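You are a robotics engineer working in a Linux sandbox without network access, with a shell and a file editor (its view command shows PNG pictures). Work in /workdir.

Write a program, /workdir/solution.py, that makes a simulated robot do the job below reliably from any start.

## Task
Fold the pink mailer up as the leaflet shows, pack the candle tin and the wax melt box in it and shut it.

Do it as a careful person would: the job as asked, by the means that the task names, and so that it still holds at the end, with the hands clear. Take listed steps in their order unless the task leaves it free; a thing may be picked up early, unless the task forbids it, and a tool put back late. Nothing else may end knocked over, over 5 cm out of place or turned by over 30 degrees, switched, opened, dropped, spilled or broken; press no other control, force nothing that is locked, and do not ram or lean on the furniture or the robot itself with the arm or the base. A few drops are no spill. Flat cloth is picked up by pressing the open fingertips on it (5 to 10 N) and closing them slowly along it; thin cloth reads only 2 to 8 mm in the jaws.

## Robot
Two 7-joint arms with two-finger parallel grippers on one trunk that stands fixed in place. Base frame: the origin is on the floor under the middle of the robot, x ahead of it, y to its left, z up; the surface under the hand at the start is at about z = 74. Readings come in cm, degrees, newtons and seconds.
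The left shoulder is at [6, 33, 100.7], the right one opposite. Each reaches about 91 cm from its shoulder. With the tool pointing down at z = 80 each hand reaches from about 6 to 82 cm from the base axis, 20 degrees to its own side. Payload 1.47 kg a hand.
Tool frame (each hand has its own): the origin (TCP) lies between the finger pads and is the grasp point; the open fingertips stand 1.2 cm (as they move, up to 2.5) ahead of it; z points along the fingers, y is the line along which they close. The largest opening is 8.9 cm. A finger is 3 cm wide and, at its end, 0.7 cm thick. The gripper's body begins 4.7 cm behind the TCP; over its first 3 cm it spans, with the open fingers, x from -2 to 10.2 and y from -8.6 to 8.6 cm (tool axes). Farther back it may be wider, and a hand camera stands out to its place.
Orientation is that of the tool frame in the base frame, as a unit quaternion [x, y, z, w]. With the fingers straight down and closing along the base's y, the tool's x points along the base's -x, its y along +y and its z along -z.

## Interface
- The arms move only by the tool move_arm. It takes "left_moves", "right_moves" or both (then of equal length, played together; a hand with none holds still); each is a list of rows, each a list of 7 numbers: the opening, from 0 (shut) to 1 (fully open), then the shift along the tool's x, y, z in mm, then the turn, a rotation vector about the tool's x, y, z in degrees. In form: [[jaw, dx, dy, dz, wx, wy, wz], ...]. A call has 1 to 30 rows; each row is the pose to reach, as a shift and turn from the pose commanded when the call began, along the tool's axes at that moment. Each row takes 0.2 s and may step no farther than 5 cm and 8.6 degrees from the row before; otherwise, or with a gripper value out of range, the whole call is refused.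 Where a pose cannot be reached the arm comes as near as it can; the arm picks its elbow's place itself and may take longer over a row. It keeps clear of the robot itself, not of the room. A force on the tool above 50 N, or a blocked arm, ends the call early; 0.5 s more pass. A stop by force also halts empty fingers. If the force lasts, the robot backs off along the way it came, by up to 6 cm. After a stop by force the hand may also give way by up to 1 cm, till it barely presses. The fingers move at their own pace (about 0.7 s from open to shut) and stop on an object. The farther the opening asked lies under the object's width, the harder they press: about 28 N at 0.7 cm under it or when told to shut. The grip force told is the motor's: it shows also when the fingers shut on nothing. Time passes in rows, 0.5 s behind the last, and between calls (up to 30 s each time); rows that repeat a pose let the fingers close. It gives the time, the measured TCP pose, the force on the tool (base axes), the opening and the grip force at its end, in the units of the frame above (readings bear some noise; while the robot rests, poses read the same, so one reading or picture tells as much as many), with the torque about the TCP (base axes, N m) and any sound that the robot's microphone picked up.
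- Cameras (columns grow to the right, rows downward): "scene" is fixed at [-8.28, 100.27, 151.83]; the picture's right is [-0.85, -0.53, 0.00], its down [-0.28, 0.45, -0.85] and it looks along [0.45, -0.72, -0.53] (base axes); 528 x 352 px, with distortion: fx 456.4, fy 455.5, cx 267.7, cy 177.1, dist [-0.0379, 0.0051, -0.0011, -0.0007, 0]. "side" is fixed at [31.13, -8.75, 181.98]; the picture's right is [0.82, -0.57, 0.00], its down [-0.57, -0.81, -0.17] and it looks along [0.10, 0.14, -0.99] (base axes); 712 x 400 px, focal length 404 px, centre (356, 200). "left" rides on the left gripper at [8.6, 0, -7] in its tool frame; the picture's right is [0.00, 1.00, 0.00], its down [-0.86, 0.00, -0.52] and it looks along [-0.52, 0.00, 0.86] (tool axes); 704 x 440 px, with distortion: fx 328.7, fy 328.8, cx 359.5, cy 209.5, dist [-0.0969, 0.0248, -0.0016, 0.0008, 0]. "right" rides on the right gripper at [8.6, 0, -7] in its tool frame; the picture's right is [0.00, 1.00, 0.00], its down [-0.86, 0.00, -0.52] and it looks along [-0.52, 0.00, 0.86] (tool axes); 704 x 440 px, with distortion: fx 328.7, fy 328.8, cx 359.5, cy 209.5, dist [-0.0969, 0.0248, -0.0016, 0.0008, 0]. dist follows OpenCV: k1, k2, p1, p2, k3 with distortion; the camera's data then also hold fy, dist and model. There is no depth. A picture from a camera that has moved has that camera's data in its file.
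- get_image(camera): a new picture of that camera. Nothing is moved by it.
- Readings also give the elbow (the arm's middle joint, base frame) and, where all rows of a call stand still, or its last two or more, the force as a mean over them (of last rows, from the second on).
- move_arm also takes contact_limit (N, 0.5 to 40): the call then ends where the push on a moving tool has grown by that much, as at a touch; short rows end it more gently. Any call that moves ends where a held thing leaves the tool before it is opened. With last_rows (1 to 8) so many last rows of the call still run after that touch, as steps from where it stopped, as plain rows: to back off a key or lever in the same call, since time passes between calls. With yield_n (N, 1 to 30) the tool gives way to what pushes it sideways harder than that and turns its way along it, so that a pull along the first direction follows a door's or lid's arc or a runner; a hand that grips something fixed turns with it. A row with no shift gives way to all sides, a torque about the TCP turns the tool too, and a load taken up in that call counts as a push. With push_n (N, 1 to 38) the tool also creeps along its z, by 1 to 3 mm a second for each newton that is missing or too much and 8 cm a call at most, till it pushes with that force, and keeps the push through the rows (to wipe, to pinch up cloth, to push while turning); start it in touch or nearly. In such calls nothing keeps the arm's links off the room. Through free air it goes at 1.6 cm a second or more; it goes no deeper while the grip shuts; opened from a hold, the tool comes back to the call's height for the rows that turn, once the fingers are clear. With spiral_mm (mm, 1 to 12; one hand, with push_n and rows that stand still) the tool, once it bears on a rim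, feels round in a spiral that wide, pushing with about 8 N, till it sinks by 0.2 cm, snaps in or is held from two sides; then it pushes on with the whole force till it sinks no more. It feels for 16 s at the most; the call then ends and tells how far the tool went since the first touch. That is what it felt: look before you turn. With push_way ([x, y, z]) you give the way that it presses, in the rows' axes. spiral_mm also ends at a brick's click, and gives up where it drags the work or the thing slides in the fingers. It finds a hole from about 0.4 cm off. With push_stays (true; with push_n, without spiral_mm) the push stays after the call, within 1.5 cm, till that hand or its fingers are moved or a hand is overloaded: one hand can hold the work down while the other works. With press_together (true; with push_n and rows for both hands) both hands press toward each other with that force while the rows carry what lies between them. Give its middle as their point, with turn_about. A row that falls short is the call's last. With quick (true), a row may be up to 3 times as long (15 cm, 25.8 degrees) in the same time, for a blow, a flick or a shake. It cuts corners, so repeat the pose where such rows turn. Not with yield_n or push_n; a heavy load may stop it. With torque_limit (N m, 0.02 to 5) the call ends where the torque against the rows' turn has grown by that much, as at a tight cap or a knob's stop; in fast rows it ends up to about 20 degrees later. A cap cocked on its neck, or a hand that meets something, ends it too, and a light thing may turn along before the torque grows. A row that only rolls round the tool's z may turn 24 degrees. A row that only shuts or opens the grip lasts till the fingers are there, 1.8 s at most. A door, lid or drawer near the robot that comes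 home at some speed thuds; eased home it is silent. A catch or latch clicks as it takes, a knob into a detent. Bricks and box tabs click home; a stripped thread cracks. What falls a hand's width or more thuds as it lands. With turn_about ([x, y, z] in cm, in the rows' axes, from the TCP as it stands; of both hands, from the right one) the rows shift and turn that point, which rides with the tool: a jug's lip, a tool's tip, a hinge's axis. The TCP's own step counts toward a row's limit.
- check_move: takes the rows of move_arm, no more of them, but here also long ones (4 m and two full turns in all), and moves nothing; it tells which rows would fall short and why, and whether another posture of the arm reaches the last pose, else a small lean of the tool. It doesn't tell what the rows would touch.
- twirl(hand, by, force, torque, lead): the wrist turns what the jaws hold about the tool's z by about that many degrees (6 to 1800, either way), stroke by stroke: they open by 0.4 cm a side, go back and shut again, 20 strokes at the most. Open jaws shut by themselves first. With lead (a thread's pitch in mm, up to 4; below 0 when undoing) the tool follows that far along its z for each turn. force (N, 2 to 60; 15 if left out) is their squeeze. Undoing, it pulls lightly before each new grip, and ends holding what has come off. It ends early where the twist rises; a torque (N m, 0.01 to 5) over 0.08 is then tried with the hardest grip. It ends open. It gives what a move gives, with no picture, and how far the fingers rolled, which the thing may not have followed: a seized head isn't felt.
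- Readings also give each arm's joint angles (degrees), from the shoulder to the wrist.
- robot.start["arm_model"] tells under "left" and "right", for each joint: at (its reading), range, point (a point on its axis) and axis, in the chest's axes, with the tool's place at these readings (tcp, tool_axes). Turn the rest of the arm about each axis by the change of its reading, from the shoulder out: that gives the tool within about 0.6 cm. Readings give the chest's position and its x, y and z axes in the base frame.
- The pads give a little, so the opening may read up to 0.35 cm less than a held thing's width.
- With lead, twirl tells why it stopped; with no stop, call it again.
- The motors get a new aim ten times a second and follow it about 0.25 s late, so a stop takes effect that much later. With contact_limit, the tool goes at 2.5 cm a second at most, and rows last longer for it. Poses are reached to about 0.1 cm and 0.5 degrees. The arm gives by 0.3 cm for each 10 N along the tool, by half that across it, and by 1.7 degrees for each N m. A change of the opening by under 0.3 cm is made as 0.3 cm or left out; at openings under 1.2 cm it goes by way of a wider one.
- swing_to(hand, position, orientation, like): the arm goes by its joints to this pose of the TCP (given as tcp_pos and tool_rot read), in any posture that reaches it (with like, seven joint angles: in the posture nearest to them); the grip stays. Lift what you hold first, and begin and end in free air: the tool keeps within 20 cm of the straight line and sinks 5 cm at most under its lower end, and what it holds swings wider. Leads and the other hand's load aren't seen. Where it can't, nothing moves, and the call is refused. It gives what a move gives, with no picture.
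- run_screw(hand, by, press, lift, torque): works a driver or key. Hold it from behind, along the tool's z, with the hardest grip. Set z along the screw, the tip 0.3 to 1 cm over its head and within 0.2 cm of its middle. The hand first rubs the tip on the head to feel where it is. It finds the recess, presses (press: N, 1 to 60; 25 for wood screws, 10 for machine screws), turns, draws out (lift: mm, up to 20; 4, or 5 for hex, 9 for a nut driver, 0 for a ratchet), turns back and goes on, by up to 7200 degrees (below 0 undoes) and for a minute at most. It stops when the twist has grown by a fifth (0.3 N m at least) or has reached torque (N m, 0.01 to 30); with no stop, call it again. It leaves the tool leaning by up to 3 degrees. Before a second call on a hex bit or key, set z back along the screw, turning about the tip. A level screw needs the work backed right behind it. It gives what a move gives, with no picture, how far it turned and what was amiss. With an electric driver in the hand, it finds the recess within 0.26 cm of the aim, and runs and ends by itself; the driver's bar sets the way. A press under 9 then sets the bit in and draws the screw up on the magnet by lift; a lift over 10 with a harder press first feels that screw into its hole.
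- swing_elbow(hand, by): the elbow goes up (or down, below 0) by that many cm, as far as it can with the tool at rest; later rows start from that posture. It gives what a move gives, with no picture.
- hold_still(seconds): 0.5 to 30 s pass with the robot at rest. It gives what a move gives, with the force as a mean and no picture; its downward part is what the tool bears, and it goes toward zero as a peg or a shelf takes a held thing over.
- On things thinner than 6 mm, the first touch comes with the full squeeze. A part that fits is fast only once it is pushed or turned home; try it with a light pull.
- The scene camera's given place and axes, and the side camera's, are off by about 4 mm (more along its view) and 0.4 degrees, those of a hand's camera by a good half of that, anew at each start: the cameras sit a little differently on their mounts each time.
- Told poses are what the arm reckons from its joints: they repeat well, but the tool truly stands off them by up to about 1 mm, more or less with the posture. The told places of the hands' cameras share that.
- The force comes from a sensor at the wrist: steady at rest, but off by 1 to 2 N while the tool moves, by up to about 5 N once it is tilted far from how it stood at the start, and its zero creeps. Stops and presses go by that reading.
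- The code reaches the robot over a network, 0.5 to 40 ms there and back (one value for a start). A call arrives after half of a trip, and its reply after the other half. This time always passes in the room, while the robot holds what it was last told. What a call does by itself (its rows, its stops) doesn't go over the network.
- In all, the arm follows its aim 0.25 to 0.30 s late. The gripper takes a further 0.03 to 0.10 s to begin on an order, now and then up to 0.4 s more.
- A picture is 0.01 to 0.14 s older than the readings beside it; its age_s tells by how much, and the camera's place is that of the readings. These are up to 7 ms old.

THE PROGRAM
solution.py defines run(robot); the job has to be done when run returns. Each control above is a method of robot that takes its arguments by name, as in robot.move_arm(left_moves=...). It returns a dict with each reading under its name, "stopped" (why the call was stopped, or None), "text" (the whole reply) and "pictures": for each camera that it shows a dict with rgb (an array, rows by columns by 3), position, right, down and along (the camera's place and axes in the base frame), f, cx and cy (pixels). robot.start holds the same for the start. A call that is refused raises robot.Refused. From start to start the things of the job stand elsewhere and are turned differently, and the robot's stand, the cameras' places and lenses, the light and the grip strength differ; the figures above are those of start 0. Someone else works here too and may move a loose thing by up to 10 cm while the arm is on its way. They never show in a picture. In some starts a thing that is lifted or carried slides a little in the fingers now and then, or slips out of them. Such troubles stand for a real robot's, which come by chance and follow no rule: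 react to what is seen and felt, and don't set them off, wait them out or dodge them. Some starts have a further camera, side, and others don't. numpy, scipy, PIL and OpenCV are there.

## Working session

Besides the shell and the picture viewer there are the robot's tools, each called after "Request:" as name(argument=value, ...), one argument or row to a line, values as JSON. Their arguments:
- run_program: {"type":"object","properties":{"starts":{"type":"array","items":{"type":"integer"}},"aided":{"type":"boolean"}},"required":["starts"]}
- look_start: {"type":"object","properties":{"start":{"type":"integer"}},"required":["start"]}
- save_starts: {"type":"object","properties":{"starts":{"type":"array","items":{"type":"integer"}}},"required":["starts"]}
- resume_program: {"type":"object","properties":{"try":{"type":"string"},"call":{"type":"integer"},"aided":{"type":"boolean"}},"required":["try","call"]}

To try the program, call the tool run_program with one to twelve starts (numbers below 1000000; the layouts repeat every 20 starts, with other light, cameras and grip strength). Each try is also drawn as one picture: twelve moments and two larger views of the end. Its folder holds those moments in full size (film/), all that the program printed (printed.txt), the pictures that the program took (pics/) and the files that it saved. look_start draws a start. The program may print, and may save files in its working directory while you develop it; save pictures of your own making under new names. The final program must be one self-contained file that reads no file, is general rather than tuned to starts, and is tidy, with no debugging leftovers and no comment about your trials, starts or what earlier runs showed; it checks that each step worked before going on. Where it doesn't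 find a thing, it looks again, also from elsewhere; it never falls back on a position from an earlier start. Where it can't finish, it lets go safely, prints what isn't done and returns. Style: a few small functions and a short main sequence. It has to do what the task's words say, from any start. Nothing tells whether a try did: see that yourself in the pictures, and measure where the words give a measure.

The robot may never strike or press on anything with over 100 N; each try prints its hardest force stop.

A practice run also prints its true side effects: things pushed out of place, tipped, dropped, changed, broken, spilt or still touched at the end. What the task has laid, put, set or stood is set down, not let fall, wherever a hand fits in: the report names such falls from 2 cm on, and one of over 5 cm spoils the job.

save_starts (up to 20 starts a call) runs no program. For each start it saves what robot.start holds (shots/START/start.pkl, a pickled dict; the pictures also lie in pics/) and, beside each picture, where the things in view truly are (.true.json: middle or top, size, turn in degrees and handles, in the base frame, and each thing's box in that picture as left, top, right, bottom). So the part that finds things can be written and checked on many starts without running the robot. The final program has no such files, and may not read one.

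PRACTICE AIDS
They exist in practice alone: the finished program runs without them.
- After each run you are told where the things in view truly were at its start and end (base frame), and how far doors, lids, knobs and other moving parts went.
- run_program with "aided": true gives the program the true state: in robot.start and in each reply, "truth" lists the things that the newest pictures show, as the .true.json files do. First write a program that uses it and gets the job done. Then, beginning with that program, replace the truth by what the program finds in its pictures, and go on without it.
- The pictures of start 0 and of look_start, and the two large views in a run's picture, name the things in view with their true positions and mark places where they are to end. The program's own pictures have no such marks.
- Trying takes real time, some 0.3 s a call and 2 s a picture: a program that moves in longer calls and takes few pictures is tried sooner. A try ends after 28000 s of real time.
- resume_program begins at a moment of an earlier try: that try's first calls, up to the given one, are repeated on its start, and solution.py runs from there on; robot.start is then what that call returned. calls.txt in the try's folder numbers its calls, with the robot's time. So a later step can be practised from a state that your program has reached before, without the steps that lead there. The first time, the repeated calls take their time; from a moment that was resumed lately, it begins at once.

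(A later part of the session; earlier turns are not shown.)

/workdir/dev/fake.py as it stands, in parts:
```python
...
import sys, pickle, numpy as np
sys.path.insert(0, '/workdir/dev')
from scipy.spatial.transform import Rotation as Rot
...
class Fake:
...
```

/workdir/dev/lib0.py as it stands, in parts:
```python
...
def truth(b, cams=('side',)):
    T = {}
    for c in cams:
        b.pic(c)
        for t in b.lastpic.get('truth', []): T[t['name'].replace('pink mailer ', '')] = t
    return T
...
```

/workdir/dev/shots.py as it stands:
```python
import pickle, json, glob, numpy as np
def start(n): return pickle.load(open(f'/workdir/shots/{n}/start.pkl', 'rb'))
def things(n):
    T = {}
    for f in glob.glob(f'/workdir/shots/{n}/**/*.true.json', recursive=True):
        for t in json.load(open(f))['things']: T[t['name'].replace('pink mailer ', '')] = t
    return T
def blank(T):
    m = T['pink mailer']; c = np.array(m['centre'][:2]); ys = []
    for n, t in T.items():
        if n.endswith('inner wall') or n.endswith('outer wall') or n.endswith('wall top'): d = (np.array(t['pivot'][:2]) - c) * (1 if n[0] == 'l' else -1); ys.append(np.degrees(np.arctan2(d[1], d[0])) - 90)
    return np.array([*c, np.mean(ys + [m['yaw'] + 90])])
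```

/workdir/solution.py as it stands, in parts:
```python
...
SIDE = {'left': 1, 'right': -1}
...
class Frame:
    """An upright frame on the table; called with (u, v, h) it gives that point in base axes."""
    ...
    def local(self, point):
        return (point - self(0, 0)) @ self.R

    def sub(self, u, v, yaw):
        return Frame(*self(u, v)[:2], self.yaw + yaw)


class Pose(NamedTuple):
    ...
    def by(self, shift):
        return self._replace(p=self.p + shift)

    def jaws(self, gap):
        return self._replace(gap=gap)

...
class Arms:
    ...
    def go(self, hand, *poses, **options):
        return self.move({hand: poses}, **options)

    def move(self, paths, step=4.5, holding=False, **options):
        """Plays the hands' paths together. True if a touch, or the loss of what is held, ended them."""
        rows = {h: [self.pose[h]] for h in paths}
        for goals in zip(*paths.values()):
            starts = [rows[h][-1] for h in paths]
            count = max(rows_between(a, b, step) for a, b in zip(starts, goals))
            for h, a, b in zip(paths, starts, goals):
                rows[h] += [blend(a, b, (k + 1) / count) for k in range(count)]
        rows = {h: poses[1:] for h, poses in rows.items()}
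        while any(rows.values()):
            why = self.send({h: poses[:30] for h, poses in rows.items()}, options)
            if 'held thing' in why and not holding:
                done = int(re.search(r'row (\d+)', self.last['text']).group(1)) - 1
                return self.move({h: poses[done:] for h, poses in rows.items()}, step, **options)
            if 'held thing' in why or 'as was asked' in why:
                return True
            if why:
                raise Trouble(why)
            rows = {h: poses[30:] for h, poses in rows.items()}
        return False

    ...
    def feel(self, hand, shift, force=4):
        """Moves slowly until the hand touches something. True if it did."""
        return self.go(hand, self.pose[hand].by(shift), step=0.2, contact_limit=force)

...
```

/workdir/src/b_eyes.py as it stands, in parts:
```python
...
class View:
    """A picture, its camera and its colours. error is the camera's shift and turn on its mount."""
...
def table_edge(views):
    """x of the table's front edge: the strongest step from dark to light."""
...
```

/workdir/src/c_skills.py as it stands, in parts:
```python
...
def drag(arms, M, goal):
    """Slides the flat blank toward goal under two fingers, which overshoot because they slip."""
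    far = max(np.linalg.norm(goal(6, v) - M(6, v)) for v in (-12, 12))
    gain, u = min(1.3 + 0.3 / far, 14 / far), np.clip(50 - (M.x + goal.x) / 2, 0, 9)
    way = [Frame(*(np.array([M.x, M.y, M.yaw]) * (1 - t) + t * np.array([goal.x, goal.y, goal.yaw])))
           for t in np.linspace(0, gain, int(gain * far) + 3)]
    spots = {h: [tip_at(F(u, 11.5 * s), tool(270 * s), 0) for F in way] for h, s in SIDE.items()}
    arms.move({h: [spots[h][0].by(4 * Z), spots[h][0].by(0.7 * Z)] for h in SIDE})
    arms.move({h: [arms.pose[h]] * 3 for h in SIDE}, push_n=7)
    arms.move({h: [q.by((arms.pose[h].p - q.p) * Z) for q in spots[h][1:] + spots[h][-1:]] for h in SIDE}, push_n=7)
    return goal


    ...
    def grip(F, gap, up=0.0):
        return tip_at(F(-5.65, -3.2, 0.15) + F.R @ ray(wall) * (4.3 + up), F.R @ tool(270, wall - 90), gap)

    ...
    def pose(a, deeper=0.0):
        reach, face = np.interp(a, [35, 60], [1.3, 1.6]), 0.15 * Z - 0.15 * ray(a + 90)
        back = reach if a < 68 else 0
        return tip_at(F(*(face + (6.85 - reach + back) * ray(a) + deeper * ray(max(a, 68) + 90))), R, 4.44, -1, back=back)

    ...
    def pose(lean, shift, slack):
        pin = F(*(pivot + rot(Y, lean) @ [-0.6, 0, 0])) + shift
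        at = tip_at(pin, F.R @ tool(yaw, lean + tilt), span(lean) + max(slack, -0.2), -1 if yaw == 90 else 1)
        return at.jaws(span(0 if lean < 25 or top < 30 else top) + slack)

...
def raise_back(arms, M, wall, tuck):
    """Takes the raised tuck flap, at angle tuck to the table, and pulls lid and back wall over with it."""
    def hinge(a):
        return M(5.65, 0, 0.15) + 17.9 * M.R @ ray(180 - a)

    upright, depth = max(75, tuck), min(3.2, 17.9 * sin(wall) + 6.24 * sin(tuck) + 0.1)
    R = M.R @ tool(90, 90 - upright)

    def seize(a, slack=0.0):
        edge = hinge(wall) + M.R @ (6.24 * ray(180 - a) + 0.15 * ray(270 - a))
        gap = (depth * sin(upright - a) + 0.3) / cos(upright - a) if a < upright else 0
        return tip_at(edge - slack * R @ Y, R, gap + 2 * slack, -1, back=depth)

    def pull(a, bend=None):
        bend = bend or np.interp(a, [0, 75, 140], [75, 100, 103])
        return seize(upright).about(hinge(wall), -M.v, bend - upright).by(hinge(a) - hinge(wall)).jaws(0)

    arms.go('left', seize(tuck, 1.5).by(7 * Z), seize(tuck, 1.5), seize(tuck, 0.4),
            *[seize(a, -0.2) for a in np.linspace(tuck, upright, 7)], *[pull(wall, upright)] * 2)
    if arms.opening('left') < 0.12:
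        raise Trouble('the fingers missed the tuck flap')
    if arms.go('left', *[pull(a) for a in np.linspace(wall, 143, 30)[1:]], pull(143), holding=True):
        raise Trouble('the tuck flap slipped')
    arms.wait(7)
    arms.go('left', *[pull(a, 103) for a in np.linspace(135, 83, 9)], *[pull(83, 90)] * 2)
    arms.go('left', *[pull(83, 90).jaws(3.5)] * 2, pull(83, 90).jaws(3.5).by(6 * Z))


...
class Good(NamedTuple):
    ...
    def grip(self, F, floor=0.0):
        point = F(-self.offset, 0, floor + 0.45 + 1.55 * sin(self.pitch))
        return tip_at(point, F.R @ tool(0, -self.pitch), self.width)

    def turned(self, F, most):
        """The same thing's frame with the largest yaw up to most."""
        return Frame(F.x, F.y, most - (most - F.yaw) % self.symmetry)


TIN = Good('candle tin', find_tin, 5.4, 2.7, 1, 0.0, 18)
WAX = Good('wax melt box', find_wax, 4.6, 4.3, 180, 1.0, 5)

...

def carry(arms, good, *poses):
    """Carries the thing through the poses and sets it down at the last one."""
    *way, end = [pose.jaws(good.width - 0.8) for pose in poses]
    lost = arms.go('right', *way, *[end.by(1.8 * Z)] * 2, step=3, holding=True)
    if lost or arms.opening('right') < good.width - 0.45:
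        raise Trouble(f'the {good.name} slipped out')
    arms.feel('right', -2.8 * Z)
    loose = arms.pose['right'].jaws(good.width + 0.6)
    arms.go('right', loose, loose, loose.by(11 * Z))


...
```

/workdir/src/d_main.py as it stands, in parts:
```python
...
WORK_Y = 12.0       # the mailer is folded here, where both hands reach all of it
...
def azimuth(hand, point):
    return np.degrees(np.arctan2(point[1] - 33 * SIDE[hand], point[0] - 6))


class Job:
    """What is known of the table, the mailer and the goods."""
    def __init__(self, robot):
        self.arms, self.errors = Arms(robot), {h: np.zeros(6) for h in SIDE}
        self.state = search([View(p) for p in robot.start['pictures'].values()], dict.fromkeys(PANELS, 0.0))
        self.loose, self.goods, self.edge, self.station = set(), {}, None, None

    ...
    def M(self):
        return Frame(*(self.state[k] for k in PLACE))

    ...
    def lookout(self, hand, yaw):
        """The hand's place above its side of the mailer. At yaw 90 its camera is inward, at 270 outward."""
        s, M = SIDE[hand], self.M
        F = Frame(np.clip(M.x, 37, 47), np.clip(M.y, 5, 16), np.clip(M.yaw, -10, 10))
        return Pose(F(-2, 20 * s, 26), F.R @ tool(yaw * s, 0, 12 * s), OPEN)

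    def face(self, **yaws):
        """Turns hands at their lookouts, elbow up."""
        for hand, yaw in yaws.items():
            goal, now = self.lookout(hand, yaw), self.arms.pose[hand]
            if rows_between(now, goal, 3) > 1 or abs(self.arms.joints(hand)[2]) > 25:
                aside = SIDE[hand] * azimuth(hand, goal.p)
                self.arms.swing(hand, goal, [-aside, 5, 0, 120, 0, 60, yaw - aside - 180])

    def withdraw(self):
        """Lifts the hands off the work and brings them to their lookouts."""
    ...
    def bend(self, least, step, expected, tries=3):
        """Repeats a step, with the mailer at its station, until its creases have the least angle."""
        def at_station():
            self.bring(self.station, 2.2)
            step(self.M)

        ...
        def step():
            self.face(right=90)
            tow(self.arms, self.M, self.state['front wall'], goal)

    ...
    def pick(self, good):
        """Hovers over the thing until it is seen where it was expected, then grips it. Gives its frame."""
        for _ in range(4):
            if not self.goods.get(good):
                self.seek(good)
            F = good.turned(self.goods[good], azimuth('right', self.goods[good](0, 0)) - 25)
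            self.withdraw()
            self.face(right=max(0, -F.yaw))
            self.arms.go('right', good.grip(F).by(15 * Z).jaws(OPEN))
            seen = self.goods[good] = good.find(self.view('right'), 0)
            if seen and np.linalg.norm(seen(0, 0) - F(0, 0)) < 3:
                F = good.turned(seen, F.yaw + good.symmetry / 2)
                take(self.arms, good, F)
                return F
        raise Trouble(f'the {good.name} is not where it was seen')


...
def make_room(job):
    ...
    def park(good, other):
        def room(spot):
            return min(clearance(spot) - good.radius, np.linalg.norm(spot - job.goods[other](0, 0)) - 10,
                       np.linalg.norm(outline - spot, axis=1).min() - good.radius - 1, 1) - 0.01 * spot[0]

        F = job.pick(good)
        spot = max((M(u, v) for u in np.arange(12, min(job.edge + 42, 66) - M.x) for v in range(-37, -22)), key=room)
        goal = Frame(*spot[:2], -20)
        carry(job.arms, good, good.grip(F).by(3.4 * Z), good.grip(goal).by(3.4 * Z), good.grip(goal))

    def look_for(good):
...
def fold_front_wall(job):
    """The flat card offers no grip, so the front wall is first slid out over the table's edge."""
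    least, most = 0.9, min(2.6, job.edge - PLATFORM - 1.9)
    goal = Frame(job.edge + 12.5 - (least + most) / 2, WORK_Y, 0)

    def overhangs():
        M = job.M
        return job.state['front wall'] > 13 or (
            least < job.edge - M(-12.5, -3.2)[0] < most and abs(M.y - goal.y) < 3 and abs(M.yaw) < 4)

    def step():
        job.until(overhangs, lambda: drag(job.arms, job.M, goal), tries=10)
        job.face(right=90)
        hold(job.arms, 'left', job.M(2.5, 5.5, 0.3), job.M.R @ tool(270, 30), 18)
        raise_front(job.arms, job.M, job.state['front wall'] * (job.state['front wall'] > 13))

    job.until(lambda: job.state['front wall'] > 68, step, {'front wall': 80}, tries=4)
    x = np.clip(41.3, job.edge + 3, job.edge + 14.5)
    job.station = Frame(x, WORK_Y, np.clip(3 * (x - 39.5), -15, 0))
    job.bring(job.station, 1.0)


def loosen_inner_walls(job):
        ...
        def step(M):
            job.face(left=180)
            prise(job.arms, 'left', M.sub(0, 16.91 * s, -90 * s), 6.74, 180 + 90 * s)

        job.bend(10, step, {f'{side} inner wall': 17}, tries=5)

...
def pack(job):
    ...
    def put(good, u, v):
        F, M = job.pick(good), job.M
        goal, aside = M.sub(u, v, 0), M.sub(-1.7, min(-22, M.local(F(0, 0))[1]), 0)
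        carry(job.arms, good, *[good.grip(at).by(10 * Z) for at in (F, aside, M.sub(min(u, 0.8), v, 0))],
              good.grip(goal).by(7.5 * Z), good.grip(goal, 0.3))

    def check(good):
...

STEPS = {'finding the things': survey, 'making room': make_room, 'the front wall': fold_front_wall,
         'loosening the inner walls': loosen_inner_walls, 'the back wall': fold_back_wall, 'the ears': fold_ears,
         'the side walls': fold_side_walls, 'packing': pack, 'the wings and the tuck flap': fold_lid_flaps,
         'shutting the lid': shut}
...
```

```bash
cd /workdir; python3 - <<'E'
s=open('src/c_skills.py').read()
s=s.replace("push_n=7)\n    return goal\n","push_n=7)\n")
s=s.replace('''def carry(arms, good, *poses):
    """Carries the thing through the poses and sets it down at the last one."""
    *way, end = [pose.jaws(good.width - 0.8) for pose in poses]
    lost = arms.go('right', *way, *[end.by(1.8 * Z)] * 2, step=3, holding=True)
''','''def carry(arms, good, frames, height):
    """Lifts the thing, carries it through the frames and sets it down at the last one."""
    first, *rest = frames
    way = [good.grip(F, height) for F in (first, Frame(first.x, first.y, max(first.yaw, -120)), *rest)]
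    way += [good.grip(rest[-1], 2.0)] * 2
    lost = arms.go('right', *[pose.jaws(good.width - 0.8) for pose in way], step=3, holding=True)
''').replace("arms.feel('right', -2.8 * Z)","arms.feel('right', -3 * Z)")
open('src/c_skills.py','w').write(s)
s=open('src/d_main.py').read()
s=s.replace('''        goal = Frame(*spot[:2], -20)
        carry(job.arms, good, good.grip(F).by(3.4 * Z), good.grip(goal).by(3.4 * Z), good.grip(goal))
''','''        carry(job.arms, good, [F, Frame(*spot[:2], -20)], 3.4)
''').replace('''        goal, aside = M.sub(u, v, 0), M.sub(-1.7, min(-22, M.local(F(0, 0))[1]), 0)
        carry(job.arms, good, *[good.grip(at).by(10 * Z) for at in (F, aside, M.sub(min(u, 0.8), v, 0))],
              good.grip(goal).by(7.5 * Z), good.grip(goal, 0.3))
''','''        aside = M.sub(-1.7, min(-22, M.local(F(0, 0))[1]), 0)
        carry(job.arms, good, [F, aside, M.sub(min(u, 0.8), v, 0), M.sub(u, v, 0)], 9.5)
''').replace('''            job.face(left=180)
''','''            job.face(left=180)
            if side == 'right':
                job.arms.go('right', job.lookout('right', 270).by(-20 * Y))
''')
open('src/d_main.py','w').write(s)
E
cat > dev/spy.py <<'E'


# ---- DEBUG
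import pickle, time
np.set_printoptions(precision=2, suppress=True, linewidth=200)
LOG, NOTE = open('log.txt', 'w'), open('notes.txt', 'w')
_print = print
def print(*a): _print(*a); note(*a)
def note(*a):
    for f in (LOG, NOTE): _print(f'[{SPY.n}]', *a, file=f, flush=True)
def short(n): return ''.join(w[0] for w in n.split()).upper() if n != 'lid' else 'lid'
class Spy:
    def __init__(s, r): s.r, s.start, s.Refused, s.n, s.truth, s.t, s.pics = r, r.start, r.Refused, 0, {}, 0, []
    def __getattr__(s, name):
        def call(**kw):
            import traceback
            who = '/'.join(f.name for f in traceback.extract_stack()[:-1] if f.name not in ('run', '_run', '<module>', '<lambda>', 'go', 'move', 'send', 'until', 'step', 'at_station', 'bend'))[-50:]
            r = getattr(s.r, name)(**kw); s.n += 1; s.t = r.get('time', s.t)
            if name == 'get_image':
                s.pics.append((s.n, kw['camera']))
                for t in r.get('truth', []): s.truth[t['name'].replace('pink mailer ', '')] = t
                return r
            s.truth = {}
            odd = ' | '.join(l for l in r['text'].split('\n') if not l.startswith(('time', 'left', 'right', 'chest', 'taken', 'hardest press', 'stops so far')))
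            odd = odd.replace("the force on the tool changed by as much as was asked; the commanded pose now lies on the row's line, as far along as the tool got", 'touch').replace("the commanded pose is now the measured one", "")[:170]
            LOG.write(f'{s.n} {name} {who} t={s.t} {odd}\n')
            for h in SIDE:
                if h + '_moves' in kw or kw.get('hand') == h or name == 'hold_still' or np.linalg.norm(r[h + '_force']) > 3:
                    LOG.write(f'   {h[0]} p={np.array(r[h + "_tcp_pos"])} F={np.array(r.get(h + "_mean force", r[h + "_force"]))} o={r[h + "_opening"]} g={r[h + "_grasp_force"]} q={np.round(r[h + "_joint angles"]).astype(int)}\n')
            if odd and 'touch' not in odd and 'held thing' not in odd: note(who.split('/')[-1], odd)
            LOG.flush()
            return r
        return call
def true_state():
    T = SPY.truth; m = T.get('pink mailer')
    if not m: return {}
    c = np.array(m['centre'][:2]); ys = [m['yaw'] + 90]
    for n, t in T.items():
        if n.endswith('outer wall'): d = (np.array(t['pivot'][:2]) - c) * (1 if n[0] == 'l' else -1); ys.append(np.degrees(np.arctan2(d[1], d[0])) - 90)
    return {'x': c[0], 'y': c[1], 'yaw': np.mean(ys), **{n: t['now'] for n, t in T.items() if 'now' in t}}
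LOOKS = []
_look = Job.look
def look(job, expected=None):
    before = dict(job.state); _look(job, expected); T = true_state(); S = job.state
    LOOKS.append(dict(pics=SPY.pics[-2:], before=before, expected=expected or {}, loose=set(job.loose), truth=T, errors=job.errors, got=dict(S))); pickle.dump(LOOKS, open('looks.pkl', 'wb'))
    if not T: return note('look', ' '.join(f'{short(k) if k not in PLACE else k}={S[k]:.1f}' for k in PLACE + sorted(job.loose)))
    bad = [k for k in T if k in S and abs(S[k] - T[k]) > {'x': 0.6, 'y': 0.6, 'yaw': 3}.get(k, 9)]
    note(f"({T['x']:.1f},{T['y']:.1f},{T['yaw']:.1f}) e({S['x']-T['x']:.1f},{S['y']-T['y']:.1f},{S['yaw']-T['yaw']:.1f})",
         *[f'{short(k)}={T[k]:.0f}/{S[k]:.0f}' for k in PANELS if k in T and (k in (expected or {}) or abs(S[k] - T[k]) > 4)], *(['FIXED', *map(short, bad)] if bad and HELP else []))
    if HELP: S.update({k: T[k] for k in bad})
Job.look = look
def spy_find(good):
    def find(view, floor):
        F = good.find(view, floor); t = SPY.truth.get(good.name)
        if F and t: note(good.name[:3], t['centre'], t.get('yaw'), f"e({F.x - t['centre'][0]:.2f},{F.y - t['centre'][1]:.2f}" + (f",{(F.yaw - t['yaw'] + 90) % 180 - 90:.0f})" if good.symmetry > 1 else ')'))
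        elif F or t: note(good.name[:3], 'seen' if F else 'unseen', F and (round(F.x, 1), round(F.y, 1)), t and t['centre'])
        return F
    return good._replace(find=find)
TIN, WAX = spy_find(TIN), spy_find(WAX)
_run = run
def run(robot):
    global SPY
    SPY = Spy(robot); names = list(STEPS)
    def wrap(k, step):
        def f(job):
            if k == FIRST and SAVED:
                job.errors, job.state, job.loose, job.edge, st, g = pickle.loads(SAVED)
                job.station = st and Frame(*st); job.goods = {good: g.get(good.name) and Frame(*g[good.name]) for good in (TIN, WAX)}
            step(job); fr = lambda F: F and (F.x, F.y, F.yaw)
            pickle.dump((job.errors, job.state, job.loose, job.edge, fr(job.station), {g.name: fr(F) for g, F in job.goods.items()}), open(f'job{k}.pkl', 'wb'))
            note(f'== {k} done t={SPY.t:.0f}', f'edge {job.edge:.2f}' if k == 0 else '')
        return f
    for k, n in enumerate(names):
        if FIRST <= k <= LAST: STEPS[n] = wrap(k, STEPS[n])
        else: del STEPS[n]
    if SAVED: robot.start.setdefault('pictures', {})
    _run(SPY)
E
cat > dev/mk.py <<'E'
"""mk.py [final | LAST [HELP [FIRST run]]]"""
import sys
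src = ''.join(open(f'/workdir/src/{n}.py').read() for n in ('a_arms', 'b_eyes', 'c_skills', 'd_main'))
a = sys.argv[1:]
if a[0] != 'final':
    first = int(a[2]) if len(a) > 2 else 0
    saved = open(f'/workdir/runs/{a[3]}/job{first - 1}.pkl', 'rb').read() if first else None
    src += open('/workdir/dev/spy.py').read() + f'FIRST, LAST, HELP, SAVED = {first}, {a[0]}, {a[1] if len(a) > 1 else 1}, {saved!r}\n'
open('/workdir/solution.py', 'w').write(src)
E
cat > dev/dry3.py <<'E'
"""Offline reach check of the final program with perfect perception."""
import sys; sys.path.insert(0, '/workdir/dev')
from fake import Fake
import shots
exec(''.join(open(f'/workdir/src/{n}.py').read() for n in ('a_arms', 'b_eyes', 'c_skills', 'd_main')))
n = int(sys.argv[1]); F = Fake(n); TT = shots.things(n); import traceback
_mv = F.move_arm
def mv(**kw):
    F.tag = '/'.join(f.name for f in traceback.extract_stack()[2:-1] if f.name not in ('run', '<lambda>', 'go', 'move', 'send', 'until', 'step', 'at_station', 'bend'))
    r = _mv(**kw)
    if r['stopped']: r['stopped'] = 'as was asked' if 'take' not in F.tag else None
    if 'push_n' in kw: r['text'] = 'click'
    if 'take' in F.tag or 'carry' in F.tag: r['right_opening'] += 0.8
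    return r
F.move_arm = mv
_drag = drag
def drag(arms, M, goal): _drag(arms, M, goal); J.state.update(x=goal.x, y=goal.y, yaw=goal.yaw)
def look(job, expected=None):
    job.withdraw(); job.face(left=270, right=270); t = job.state['tuck flap']; job.state.update(expected or {})
    if (expected or {}).get('tuck flap') == 20: job.state['tuck flap'] = t + 15
Job.look = look; Job.view = lambda s, h: None
AT = {k: Frame(*TT[k]['centre'][:2], TT[k]['yaw']) for k in ('candle tin', 'wax melt box')}
TIN, WAX = [g._replace(find=lambda v, f, g=g: AT[g.name]) for g in (TIN, WAX)]
_carry, _shove = carry, shove
def carry(arms, good, frames, height): _carry(arms, good, frames, height); AT[good.name] = frames[-1]; print('  carried', good.name, round(frames[0].yaw), round(frames[-1].x, 1), round(frames[-1].y, 1))
def shove(arms, M, u, v, s): _shove(arms, M, u, v, s); AT['candle tin'] = M.sub(u, 5.4 * s, 0)
def survey(job):
    global J; J = job
    for yaw in (30, 150, 270): job.face(left=yaw, right=yaw)
    job.edge = round(table_edge([View(p) for p in F.start['pictures'].values()]) / 5) * 5; job.goods = {g: AT[g.name] for g in (TIN, WAX)}
STEPS['finding the things'] = survey
run(F); print(n, 't', F.t, 'calls', F.n)
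E
for n in 19 3 15; do python3 dev/dry3.py $n; done 2>&1 | cut -c1-170
```

```text
   !3 make_room/park/pick/take t=21 right j4 margin 5
   !4 make_room/park/pick/take t=23 right j4 margin 5
Setback: the right hand fell short
   !5 make_room/let_go t=24 right j4 margin 5
   !6 make_room/park/pick/withdraw t=26 right j4 margin 6
   !8 make_room/park/pick/take t=31 right j4 margin 5
   !9 make_room/park/pick/take t=33 right j4 margin 5
Setback: the right hand fell short
   !10 make_room/let_go t=34 right j4 margin 5
   !11 make_room/park/pick/withdraw t=36 right j4 margin 6
   !13 make_room/park/pick/take t=41 right j4 margin 5
   !14 make_room/park/pick/take t=43 right j4 margin 5
Setback: the right hand fell short
   !15 make_room/let_go t=44 right j4 margin 5
Stopping: a step failed again and again. Not done: making room, the front wall, loosening the inner walls, the back wall, the ears, the side walls, packing, the wings and
   !16 let_go t=45 right j4 margin 5
   !17 withdraw t=47 right j4 margin 6
19 t 47.00000000000001 calls 17
   !3 make_room/park/pick/take t=21 right j4 margin 1
   !4 make_room/park/pick/take t=23 right j4 margin 2
Setback: the right hand fell short
   !5 make_room/let_go t=24 right j4 margin 2
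   !6 make_room/park/pick/withdraw t=26 right j4 margin 3
   !8 make_room/park/pick/take t=31 right j4 margin 1
   !9 make_room/park/pick/take t=33 right j4 margin 2
Setback: the right hand fell short
   !10 make_room/let_go t=34 right j4 margin 2
   !11 make_room/park/pick/withdraw t=37 right j4 margin 3
   !13 make_room/park/pick/take t=42 right j4 margin 1
   !14 make_room/park/pick/take t=44 right j4 margin 2
Setback: the right hand fell short
   !15 make_room/let_go t=45 right j4 margin 2
Stopping: a step failed again and again. Not done: making room, the front wall, loosening the inner walls, the back wall, the ears, the side walls, packing, the wings and
   !16 let_go t=46 right j4 margin 1
   !17 withdraw t=49 right j4 margin 3
3 t 48.80000000000001 calls 17
Setback: the right hand fell short
Setback: the right hand fell short
Setback: the right hand fell short
Stopping: a step failed again and again. Not done: making room, the front wall, loosening the inner walls, the back wall, the ears, the side walls, packing, the wings and
15 t 47.00000000000001 calls 17
```

```bash
cd /workdir; python3 - <<'E'
s=open('src/c_skills.py').read()
s=s.replace('''    def turned(self, F, most):
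        """The same thing's frame with the largest yaw up to most."""
        return Frame(F.x, F.y, most - (most - F.yaw) % self.symmetry)
''','''    def turned(self, F, yaw):
        """The same thing's frame, turned by its symmetry to the nearest to yaw."""
        return Frame(F.x, F.y, F.yaw + self.symmetry * round((yaw - F.yaw) / self.symmetry))
''')
open('src/c_skills.py','w').write(s)
s=open('src/d_main.py').read()
s=s.replace("azimuth('right', self.goods[good](0, 0)) - 25)","azimuth('right', self.goods[good](0, 0)) - 90 - good.symmetry / 7)").replace("good.turned(seen, F.yaw + good.symmetry / 2)","good.turned(seen, F.yaw)")
open('src/d_main.py','w').write(s)
s=open('dev/dry3.py').read()
s=s.replace("    r = _mv(**kw)\n","    if 'take' in F.tag: kw.pop('contact_limit', None)\n    r = _mv(**kw)\n").replace("'as was asked' if 'take' not in F.tag else None","'as was asked'")
open('dev/dry3.py','w').write(s)
E
(python3 dev/dry3.py 19; python3 dev/dry3.py 15) > /tmp/a.txt 2>&1 & python3 dev/dry3.py 3 > /tmp/b.txt 2>&1; wait; cat /tmp/a.txt /tmp/b.txt | cut -c1-150
```

```text
  carried candle tin -66 62.3 -25.0
  carried wax melt box -15 58.3 -14.0
   !26 fold_front_wall/raise_front t=74 hands 3.4 back
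   !27 fold_front_wall/raise_front t=75 hands 3.4 back
   !28 fold_front_wall/raise_front t=84 hands 3.9 back
   !78 fold_ears/bend_ear t=268 left j7 margin 5
   !94 fold_side_walls/lift t=333 right j7 margin 0
   !95 fold_side_walls/lift t=335 right j1 margin 4
   !100 fold_side_walls/roll t=346 right j1 margin 0
   !101 fold_side_walls/lock t=348 right j1 margin 0
   !102 fold_side_walls/lock t=350 right j1 margin 1
   !105 fold_side_walls/lift t=367 left j7 margin 1
  carried candle tin -82 41.8 12.3
   !124 pack/shove/shove t=417 hands 2.9 back
  carried wax melt box -20 39.0 11.4
   !168 shut/shut_lid t=537 hands 3.2 back
   !169 shut/shut_lid t=546 hands 3.2 back
   !170 shut/look/withdraw t=549 hands 3.2 back
The mailer is folded, packed and shut.
19 t 548.5999999999999 calls 170
  carried candle tin -69 62.5 -14.0
   !18 fold_front_wall/raise_front t=60 hands 3.4 back
   !19 fold_front_wall/raise_front t=61 hands 3.4 back
   !20 fold_front_wall/raise_front t=70 hands 3.9 back
   !59 fold_back_wall/raise_back t=203 left UNREACH 1.7@8
   !90 fold_side_walls/lift t=333 right j7 margin 0
   !101 fold_side_walls/lift t=368 left j7 margin 0
   !107 fold_side_walls/look/withdraw t=380 left j1 margin 5
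  carried candle tin -72 48.8 12.3
   !119 pack/shove/shove t=416 hands 2.9 back
  carried wax melt box -82 46.0 11.4
   !164 shut/shut_lid t=538 hands 3.2 back
   !165 shut/shut_lid t=547 hands 3.2 back
   !166 shut/look/withdraw t=549 hands 3.2 back
The mailer is folded, packed and shut.
15 t 549.3 calls 166
  carried candle tin -57 53.3 -25.0
  carried wax melt box -47 58.3 -15.0
   !26 fold_front_wall/raise_front t=78 hands 3.5 back
   !27 fold_front_wall/raise_front t=78 hands 3.4 back
   !28 fold_front_wall/raise_front t=87 hands 3.9 back
   !98 fold_side_walls/lift t=352 right j7 margin 0
   !99 fold_side_walls/lift t=354 right j1 margin 2
   !104 fold_side_walls/roll t=364 right j1 margin 1
   !105 fold_side_walls/lock t=367 right j1 margin 1
   !106 fold_side_walls/lock t=368 right j1 margin 2
   !109 fold_side_walls/lift t=386 left j7 margin 1
  carried candle tin -81 43.6 12.3
   !128 pack/shove/shove t=436 hands 2.9 back
  carried wax melt box -20 40.8 11.4
   !172 shut/shut_lid t=556 hands 3.2 back
   !173 shut/shut_lid t=565 hands 3.2 back
   !174 shut/look/withdraw t=567 hands 3.2 back
The mailer is folded, packed and shut.
3 t 567.2 calls 174
```

```bash
cd /workdir; python3 - <<'E'
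s=open('src/d_main.py').read()
s=s.replace('''    x = np.clip(41.3, job.edge + 3, job.edge + 14.5)
    job.station = Frame(x, WORK_Y, np.clip(3 * (x - 39.5), -15, 0))
''','''    x = np.clip(41.3, job.edge + 2, job.edge + 14.5)
    job.station = Frame(x, np.interp(x, [41.3, 42], [WORK_Y, WORK_Y + 5]), np.interp(x, [34.5, 39.5], [-15, 0]))
''')
open('src/d_main.py','w').write(s)
s=open('src/c_skills.py').read()
s=s.replace("seize(tuck, 1.5).by(7 * Z)","seize(tuck, 1.5).by(6 * Z)")
open('src/c_skills.py','w').write(s)
E
python3 dev/dry3.py 15 2>&1 | grep -v hands | cut -c1-150; python3 dev/mk.py 9 1
```

```text
  carried candle tin -69 62.5 -14.0
   !90 fold_side_walls/lift t=334 right j7 margin 0
   !101 fold_side_walls/lift t=369 left j7 margin 0
   !107 fold_side_walls/look/withdraw t=381 left j1 margin 5
  carried candle tin -72 48.8 12.3
  carried wax melt box -82 46.0 11.4
The mailer is folded, packed and shut.
15 t 550.3 calls 166
```

Request:
run_program(
  starts=[19,3,15,17],
  aided=true,
)

```text
start 19: the program ran to its end; ended at 729 s after 308 calls; force stops 0; side effects: none; picture: runs/055_start19/film.png
truly, at the start (base frame, cm): pink mailer middle [42.1, 11.2, 74.1], turned -82.0 degrees; candle tin middle [33.5, -20.5, 75.3], turned -38.0 degrees; pink mailer inside top [42.5, 11.2, 74.3], turned -82.0 degrees; wax melt box middle [53.2, -18.7, 75.0], turned -15.0 degrees; grooved post middle [48.7, -44.0, 80.8], turned -90.0 degrees; lantern roof middle [59.9, -38.0, 76.7], turned -90.0 degrees; grooved post middle [44.2, -44.0, 80.8], turned -90.0 degrees; grooved post middle [39.7, -44.0, 80.8], turned -90.0 degrees; pink mailer left outer wall middle [40.3, 23.8, 74.1], turned to -0.0 degrees (shut 90.0, open 0.0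); red pillar candle middle [35.9, -34.0, 77.5], turned 90.0 degrees; pink mailer left wall top middle [39.8, 27.6, 74.1], turned to 0.0 degrees (shut 90.0, open 0.0); pink mailer left back ear middle [49.4, 23.8, 74.1], turned to 0.0 degrees (shut 90.0, open 0.0); pink mailer left front ear middle [31.6, 21.3, 74.1], turned to -0.0 degrees (shut 90.0, open 0.0); pink mailer left inner wall middle [39.2, 31.3, 74.1], turned to 0.0 degrees (shut 90.0, open 0.0); pink mailer back wall middle [51.2, 12.5, 74.1], turned to -0.0 degrees (shut 90.0, open 0.0); post holder middle [41.9, -44.0, 75.2], turned -90.0 degrees
truly, at the end (base frame, cm): pink mailer middle [41.6, 12.5, 74.1], turned -88.0 degrees; candle tin middle [44.1, 17.8, 75.6], turned 78.0 degrees; pink mailer inside top [42.0, 12.5, 74.3], turned -88.0 degrees; wax melt box middle [41.0, 11.9, 75.3], turned 1.0 degrees; pink mailer left wall top middle [41.3, 21.5, 81.1], turned to 88.0 degrees (shut 90.0, open 0.0); pink mailer right wall top middle [41.9, 3.5, 81.1], turned to 87.8 degrees (shut 90.0, open 0.0); pink mailer left lid wing middle [41.5, 20.6, 78.3], turned to 91.3 degrees (shut 90.0, open 0.0); pink mailer left outer wall middle [41.3, 21.8, 77.6], turned to 89.6 degrees (shut 90.0, open 0.0); pink mailer right lid wing middle [42.0, 4.4, 78.3], turned to 91.7 degrees (shut 90.0, open 0.0); pink mailer right outer wall middle [41.9, 3.1, 77.6], turned to 89.6 degrees (shut 90.0, open 0.0); pink mailer left front ear middle [38.1, 21.4, 77.5], turned to 89.5 degrees (shut 90.0, open 0.0); pink mailer left inner wall middle [41.3, 21.1, 77.7], turned to 91.4 degrees (shut 90.0, open 0.0); pink mailer right front ear middle [38.8, 3.4, 77.5], turned to 89.5 degrees (shut 90.0, open 0.0);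 pink mailer right inner wall middle [41.9, 3.8, 77.7], turned to 91.6 degrees (shut 90.0, open 0.0); pink mailer right back ear middle [45.0, 3.6, 77.4], turned to 89.5 degrees (shut 90.0, open 0.0); pink mailer lid middle [41.6, 12.5, 80.9], turned to 90.7 degrees (shut 90.0, open 0.0)
truly, parts that move: pink mailer left outer wall turns from 90 (shut) to 0 (open) degrees: -0 at the start, -0.1 to 90.4 on the way, 89.6 at the end; pink mailer left wall top turns from 90 (shut) to 0 (open) degrees: 0 at the start, -1 to 90.1 on the way, 88 at the end; pink mailer left back ear turns from 90 (shut) to 0 (open) degrees: 0 at the start, -1.3 to 147.7 on the way, 89.5 at the end; pink mailer left front ear turns from 90 (shut) to 0 (open) degrees: -0 at the start, -5.4 to 150.3 on the way, 89.5 at the end; pink mailer left inner wall turns from 90 (shut) to 0 (open) degrees: 0 at the start, 0 to 120.4 on the way, 91.4 at the end; pink mailer back wall turns from 90 (shut) to 0 (open) degrees: -0 at the start, -0 to 136.1 on the way, 90.2 at the end; pink mailer right inner wall turns from 90 (shut) to 0 (open) degrees: 0 at the start, 0 to 122.3 on the way, 91.6 at the end; pink mailer right wall top turns from 90 (shut) to 0 (open) degrees: 0 at the start, -0.8 to 91 on the way, 87.8 at the end
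Setback: no click
The mailer is folded, packed and shut.

start 3: the program ran to its end; ended at 865 s after 373 calls; force stops 3, the hardest at 50 N; side effects: none; picture: runs/055_start3/film.png
truly, at the start (base frame, cm): pink mailer middle [33.7, 13.7, 74.1], turned -107.0 degrees; candle tin middle [28.4, -18.3, 75.3], turned -98.0 degrees; pink mailer inside top [34.1, 13.5, 74.3], turned -107.0 degrees; wax melt box middle [37.5, -13.2, 75.0], turned -47.0 degrees; lantern roof middle [54.9, -38.0, 76.7], turned -90.0 degrees; pink mailer left back ear middle [45.6, 22.1, 74.1], turned to 0.0 degrees (shut 90.0, open 0.0); pink mailer left lid wing middle [54.1, 18.9, 74.1], turned to 0.0 degrees (shut 90.0, open 0.0); pink mailer back wall middle [42.5, 11.1, 74.1], turned to -0.0 degrees (shut 90.0, open 0.0); pink mailer lid middle [51.0, 8.5, 74.1], turned to -0.0 degrees (shut 90.0, open 0.0); pink mailer left outer wall middle [37.4, 25.9, 74.1], turned to -0.0 degrees (shut 90.0, open 0.0); pink mailer left wall top middle [38.5, 29.6, 74.1], turned to 0.0 degrees (shut 90.0, open 0.0); grooved post middle [43.7, -44.0, 80.8], turned -90.0 degrees; pink mailer left inner wall middle [39.5, 33.1, 74.1], turned to 0.0 degrees (shut 90.0, open 0.0); pink mailer tuck flap middle [59.3, 6.1, 74.1], turned to -0.0 degrees (shut 90.0, open 0.0); grooved post middle [39.2, -44.0, 80.8], turned -90.0 degrees; leaflet middle [78.1, 19.1, 87.3], turned -90.0 degrees
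truly, at the end (base frame, cm): pink mailer middle [38.2, 14.1, 74.1], turned -70.0 degrees; candle tin middle [38.3, 18.3, 75.6], turned 45.0 degrees; pink mailer inside top [38.6, 14.2, 74.3], turned -70.0 degrees; wax melt box middle [37.3, 11.5, 75.3], turned 18.0 degrees; pink mailer left lid wing middle [39.1, 25.9, 86.5], turned to 1.5 degrees (shut 90.0, open 0.0); pink mailer right lid wing middle [43.4, 7.4, 86.3], turned to 92.3 degrees (shut 90.0, open 0.0); pink mailer tuck flap middle [40.2, 14.8, 93.9], turned to 48.3 degrees (shut 90.0, open 0.0); pink mailer left wall top middle [35.0, 22.5, 81.0], turned to 92.5 degrees (shut 90.0, open 0.0); pink mailer right wall top middle [41.3, 5.6, 81.1], turned to 89.8 degrees (shut 90.0, open 0.0); pink mailer lid middle [43.0, 15.8, 86.5], turned to 3.5 degrees (shut 90.0, open 0.0); pink mailer left outer wall middle [34.9, 22.8, 77.6], turned to 89.6 degrees (shut 90.0, open 0.0); pink mailer right front ear middle [38.4, 4.5, 77.5], turned to 89.5 degrees (shut 90.0, open 0.0); pink mailer right outer wall middle [41.4, 5.3, 77.6], turned to 89.6 degrees (shut 90.0, open 0.0); pink mailer left back ear middle [37.9, 23.6, 77.4], turned to 89.5 degrees (shut 90.0, open 0.0); pink mailer left inner wall middle [35.2, 22.2, 77.6], turned to 86.9 degrees (shut 90.0, open 0.0); pink mailer right inner wall middle [41.2, 6.0, 77.7], turned to 89.6 degrees (shut 90.0, open 0.0)
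truly, parts that move: pink mailer left back ear turns from 90 (shut) to 0 (open) degrees: 0 at the start, -1.2 to 148.1 on the way, 89.5 at the end; pink mailer left lid wing turns from 90 (shut) to 0 (open) degrees: 0 at the start, -2.9 to 3.6 on the way, 1.5 at the end; pink mailer back wall turns from 90 (shut) to 0 (open) degrees: -0 at the start, -0 to 136.6 on the way, 91.1 at the end; pink mailer lid turns from 90 (shut) to 0 (open) degrees: -0 at the start, -1.9 to 9.9 on the way, 3.5 at the end; pink mailer left outer wall turns from 90 (shut) to 0 (open) degrees: -0 at the start, -0.1 to 90.4 on the way, 89.6 at the end; pink mailer left wall top turns from 90 (shut) to 0 (open) degrees: 0 at the start, -1.2 to 98.2 on the way, 92.5 at the end; pink mailer left inner wall turns from 90 (shut) to 0 (open) degrees: 0 at the start, 0 to 103.4 on the way, 86.9 at the end; pink mailer tuck flap turns from 90 (shut) to 0 (open) degrees: -0 at the start, -40.2 to 99.4 on the way, 48.3 at the end
Setback: no click
Setback: stopped in row 7 (right hand): the force on the tool passed its limit at 50 N (the readings are from after the stop); the commanded pose is now the measured one
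Setback: stopped in row 7 (right hand): the force on the tool passed its limit at 50 N (the readings are from after the stop); the commanded pose is now the measured one
Setback: stopped in row 8 (right hand): the force on the tool passed its limit at 50 N (the readings are from after the stop); the commanded pose is now the measured one
Stopping: a step failed again and again. Not done: the wings and the tuck flap, shutting the lid.

start 15: the program ran to its end; ended at 808 s after 352 calls; force stops 3, the hardest at 50 N; side effects: none; picture: runs/055_start15/film.png
truly, at the start (base frame, cm): pink mailer middle [53.4, 21.4, 74.1], turned -86.0 degrees; candle tin middle [53.7, -14.2, 75.3], turned -74.0 degrees; pink mailer inside top [53.8, 21.4, 74.3], turned -86.0 degrees; wax melt box middle [66.3, -24.4, 75.0], turned 98.0 degrees; red pillar candle middle [50.9, -39.0, 77.5], turned 90.0 degrees; pink mailer front wall middle [44.4, 20.7, 74.1], turned to 0.0 degrees (shut 90.0, open 0.0); grooved post middle [59.2, -49.0, 80.8], turned -90.0 degrees; grooved post middle [63.7, -49.0, 80.8], turned -90.0 degrees; grooved post middle [54.7, -49.0, 80.8], turned -90.0 degrees; pink mailer left front ear middle [43.6, 32.2, 74.1], turned to -0.0 degrees (shut 90.0, open 0.0); pink mailer left outer wall middle [52.4, 34.2, 74.1], turned to -0.0 degrees (shut 90.0, open 0.0); grooved post middle [50.2, -49.0, 80.8], turned -90.0 degrees; lantern roof middle [74.9, -43.0, 76.7], turned -90.0 degrees; pink mailer left wall top middle [52.2, 37.9, 74.1], turned to 0.0 degrees (shut 90.0, open 0.0); pink mailer back wall middle [62.5, 22.1, 74.1], turned to -0.0 degrees (shut 90.0, open 0.0); pink mailer right front ear middle [45.4, 9.2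, 74.1], turned to -0.0 degrees (shut 90.0, open 0.0)
truly, at the end (base frame, cm): pink mailer middle [43.4, 12.7, 74.1], turned -111.0 degrees; candle tin middle [45.9, 16.6, 75.6], turned 23.0 degrees; pink mailer inside top [43.8, 12.6, 74.3], turned -111.0 degrees; wax melt box middle [40.7, 10.9, 75.3], turned 159.0 degrees; pink mailer right lid wing middle [44.5, 0.9, 86.5], turned to 2.9 degrees (shut 90.0, open 0.0); pink mailer left lid wing middle [52.2, 20.9, 86.5], turned to -1.2 degrees (shut 90.0, open 0.0); pink mailer tuck flap middle [45.8, 11.9, 93.8], turned to 52.4 degrees (shut 90.0, open 0.0); pink mailer right wall top middle [40.3, 4.3, 81.0], turned to 91.2 degrees (shut 90.0, open 0.0); pink mailer left wall top middle [46.6, 21.2, 81.1], turned to 88.9 degrees (shut 90.0, open 0.0); pink mailer lid middle [48.4, 10.9, 86.5], turned to 1.5 degrees (shut 90.0, open 0.0); pink mailer right outer wall middle [40.1, 4.0, 77.6], turned to 89.6 degrees (shut 90.0, open 0.0); pink mailer left front ear middle [43.7, 22.3, 77.5], turned to 89.5 degrees (shut 90.0, open 0.0); pink mailer left outer wall middle [46.7, 21.5, 77.6], turned to 89.6 degrees (shut 90.0, open 0.0); pink mailer right inner wall middle [40.4, 4.7, 77.6], turned to 88.2 degrees (shut 90.0, open 0.0); pink mailer right back ear middle [43.1, 3.2, 77.4], turned to 89.5 degrees (shut 90.0, open 0.0); pink mailer left inner wall middle [46.5, 20.8, 77.7], turned to 90.5 degrees (shut 90.0, open 0.0)
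truly, parts that move: pink mailer front wall turns from 90 (shut) to 0 (open) degrees: 0 at the start, 0 to 136.1 on the way, 90.1 at the end; pink mailer left front ear turns from 90 (shut) to 0 (open) degrees: -0 at the start, -3 to 149.5 on the way, 89.5 at the end; pink mailer left outer wall turns from 90 (shut) to 0 (open) degrees: -0 at the start, -0.2 to 90.4 on the way, 89.6 at the end; pink mailer left wall top turns from 90 (shut) to 0 (open) degrees: 0 at the start, -1 to 91.9 on the way, 88.9 at the end; pink mailer back wall turns from 90 (shut) to 0 (open) degrees: -0 at the start, -0.2 to 136.7 on the way, 91.1 at the end; pink mailer right front ear turns from 90 (shut) to 0 (open) degrees: -0 at the start, -3 to 140.8 on the way, 89.5 at the end; pink mailer left inner wall turns from 90 (shut) to 0 (open) degrees: 0 at the start, 0 to 121.9 on the way, 90.5 at the end; pink mailer left back ear turns from 90 (shut) to 0 (open) degrees: 0 at the start, -1.2 to 147.1 on the way, 89.5 at the end
Setback: stopped in row 13 (left hand): the force on the tool passed its limit at 50 N (the readings are from after the stop); the commanded pose is now the measured one
Setback: stopped in row 11 (right hand): the force on the tool passed its limit at 50 N (the readings are from after the stop); the commanded pose is now the measured one
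Setback: no click
Setback: stopped in row 7 (right hand): the force on the tool passed its limit at 50 N (the readings are from after the stop); the commanded pose is now the measured one
Setback: a step failed again and again
Stopping: a step failed again and again. Not done: the wings and the tuck flap, shutting the lid.

start 17: the program ran to its end; ended at 807 s after 345 calls; force stops 3, the hardest at 51 N; side effects: none; picture: runs/055_start17/film.png
truly, at the start (base frame, cm): pink mailer middle [41.7, 15.8, 74.1], turned -60.0 degrees; candle tin middle [46.8, -12.0, 75.3], turned 165.0 degrees; pink mailer inside top [42.1, 16.0, 74.3], turned -60.0 degrees; wax melt box middle [61.0, -11.0, 75.0], turned 42.0 degrees; pink mailer left outer wall middle [35.4, 26.9, 74.1], turned to -0.0 degrees (shut 90.0, open 0.0); pink mailer left back ear middle [43.8, 30.2, 74.1], turned to 0.0 degrees (shut 90.0, open 0.0); pink mailer back wall middle [49.6, 20.3, 74.1], turned to -0.0 degrees (shut 90.0, open 0.0); pink mailer right front ear middle [39.6, 1.3, 74.1], turned to -0.0 degrees (shut 90.0, open 0.0); pink mailer left wall top middle [33.5, 30.2, 74.1], turned to 0.0 degrees (shut 90.0, open 0.0); pink mailer left front ear middle [28.2, 21.4, 74.1], turned to -0.0 degrees (shut 90.0, open 0.0); pink mailer front wall middle [33.8, 11.3, 74.1], turned to 0.0 degrees (shut 90.0, open 0.0); pink mailer left inner wall middle [31.7, 33.4, 74.1], turned to 0.0 degrees (shut 90.0, open 0.0); pink mailer right inner wall middle [51.7, -1.9, 74.1], turned to 0.0 degrees (shut 90.0, open 0.0); pink mailer right wall top middle [49.9, 1.3, 74.1], turned to 0.0 degrees (shut 90.0, open 0.0); pink mailer left lid wing middle [52.1, 34.0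, 74.1], turned to 0.0 degrees (shut 90.0, open 0.0); pink mailer lid middle [57.4, 24.7, 74.1], turned to -0.0 degrees (shut 90.0, open 0.0)
truly, at the end (base frame, cm): pink mailer middle [41.2, 13.9, 74.1], turned -89.0 degrees; pink mailer inside top [41.6, 13.9, 74.3], turned -89.0 degrees; wax melt box middle [40.3, 12.4, 75.3], turned -178.0 degrees; pink mailer left wall top middle [41.0, 22.9, 81.0], turned to 91.5 degrees (shut 90.0, open 0.0); pink mailer right wall top middle [41.3, 4.8, 81.1], turned to 88.9 degrees (shut 90.0, open 0.0); pink mailer left lid wing middle [41.1, 21.9, 78.4], turned to 93.9 degrees (shut 90.0, open 0.0); pink mailer left outer wall middle [41.0, 23.2, 77.6], turned to 89.6 degrees (shut 90.0, open 0.0); pink mailer right lid wing middle [41.4, 5.8, 78.4], turned to 93.1 degrees (shut 90.0, open 0.0); pink mailer right outer wall middle [41.3, 4.5, 77.6], turned to 89.6 degrees (shut 90.0, open 0.0); pink mailer left front ear middle [37.9, 22.8, 77.5], turned to 89.5 degrees (shut 90.0, open 0.0); pink mailer left inner wall middle [41.0, 22.5, 77.6], turned to 87.9 degrees (shut 90.0, open 0.0); pink mailer right front ear middle [38.1, 4.8, 77.5], turned to 89.5 degrees (shut 90.0, open 0.0); pink mailer right inner wall middle [41.3, 5.2, 77.7], turned to 90.5 degrees (shut 90.0, open 0.0); pink mailer left back ear middle [44.1, 22.9, 77.4], turned to 89.5 degrees (shut 90.0, open 0.0); pink mailer right back ear middle [44.4, 4.9, 77.4], turned to 89.5 degrees (shut 90.0, open 0.0); pink mailer lid middle [41.2, 13.9, 81.0], turned to 89.8 degrees (shut 90.0, open 0.0)
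truly, parts that move: pink mailer left outer wall turns from 90 (shut) to 0 (open) degrees: -0 at the start, -0.1 to 90.4 on the way, 89.6 at the end; pink mailer left back ear turns from 90 (shut) to 0 (open) degrees: 0 at the start, -1.3 to 150.7 on the way, 89.5 at the end; pink mailer back wall turns from 90 (shut) to 0 (open) degrees: -0 at the start, -0 to 136.1 on the way, 91 at the end; pink mailer right front ear turns from 90 (shut) to 0 (open) degrees: -0 at the start, -4 to 140.8 on the way, 89.5 at the end; pink mailer left wall top turns from 90 (shut) to 0 (open) degrees: 0 at the start, -0.7 to 93.8 on the way, 91.5 at the end; pink mailer left front ear turns from 90 (shut) to 0 (open) degrees: -0 at the start, -4 to 150.5 on the way, 89.5 at the end; pink mailer front wall turns from 90 (shut) to 0 (open) degrees: 0 at the start, 0 to 136.8 on the way, 89.3 at the end; pink mailer left inner wall turns from 90 (shut) to 0 (open) degrees: 0 at the start, -0.2 to 122.2 on the way, 87.9 at the end
Setback: no click
While pressing the left wall: stopped in row 5 (left hand): the force on the tool passed its limit at 51 N (the readings are from after the stop); the commanded pose is now the measured one
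While pressing the left wall: stopped in row 4 (left hand): the force on the tool passed its limit at 51 N (the readings are from after the stop); the commanded pose is now the measured one
Setback: no click
Setback: stopped in row 8 (right hand): the force on the tool passed its limit at 50 N (the readings are from after the stop); the commanded pose is now the measured one
The mailer is folded, packed and shut.
```

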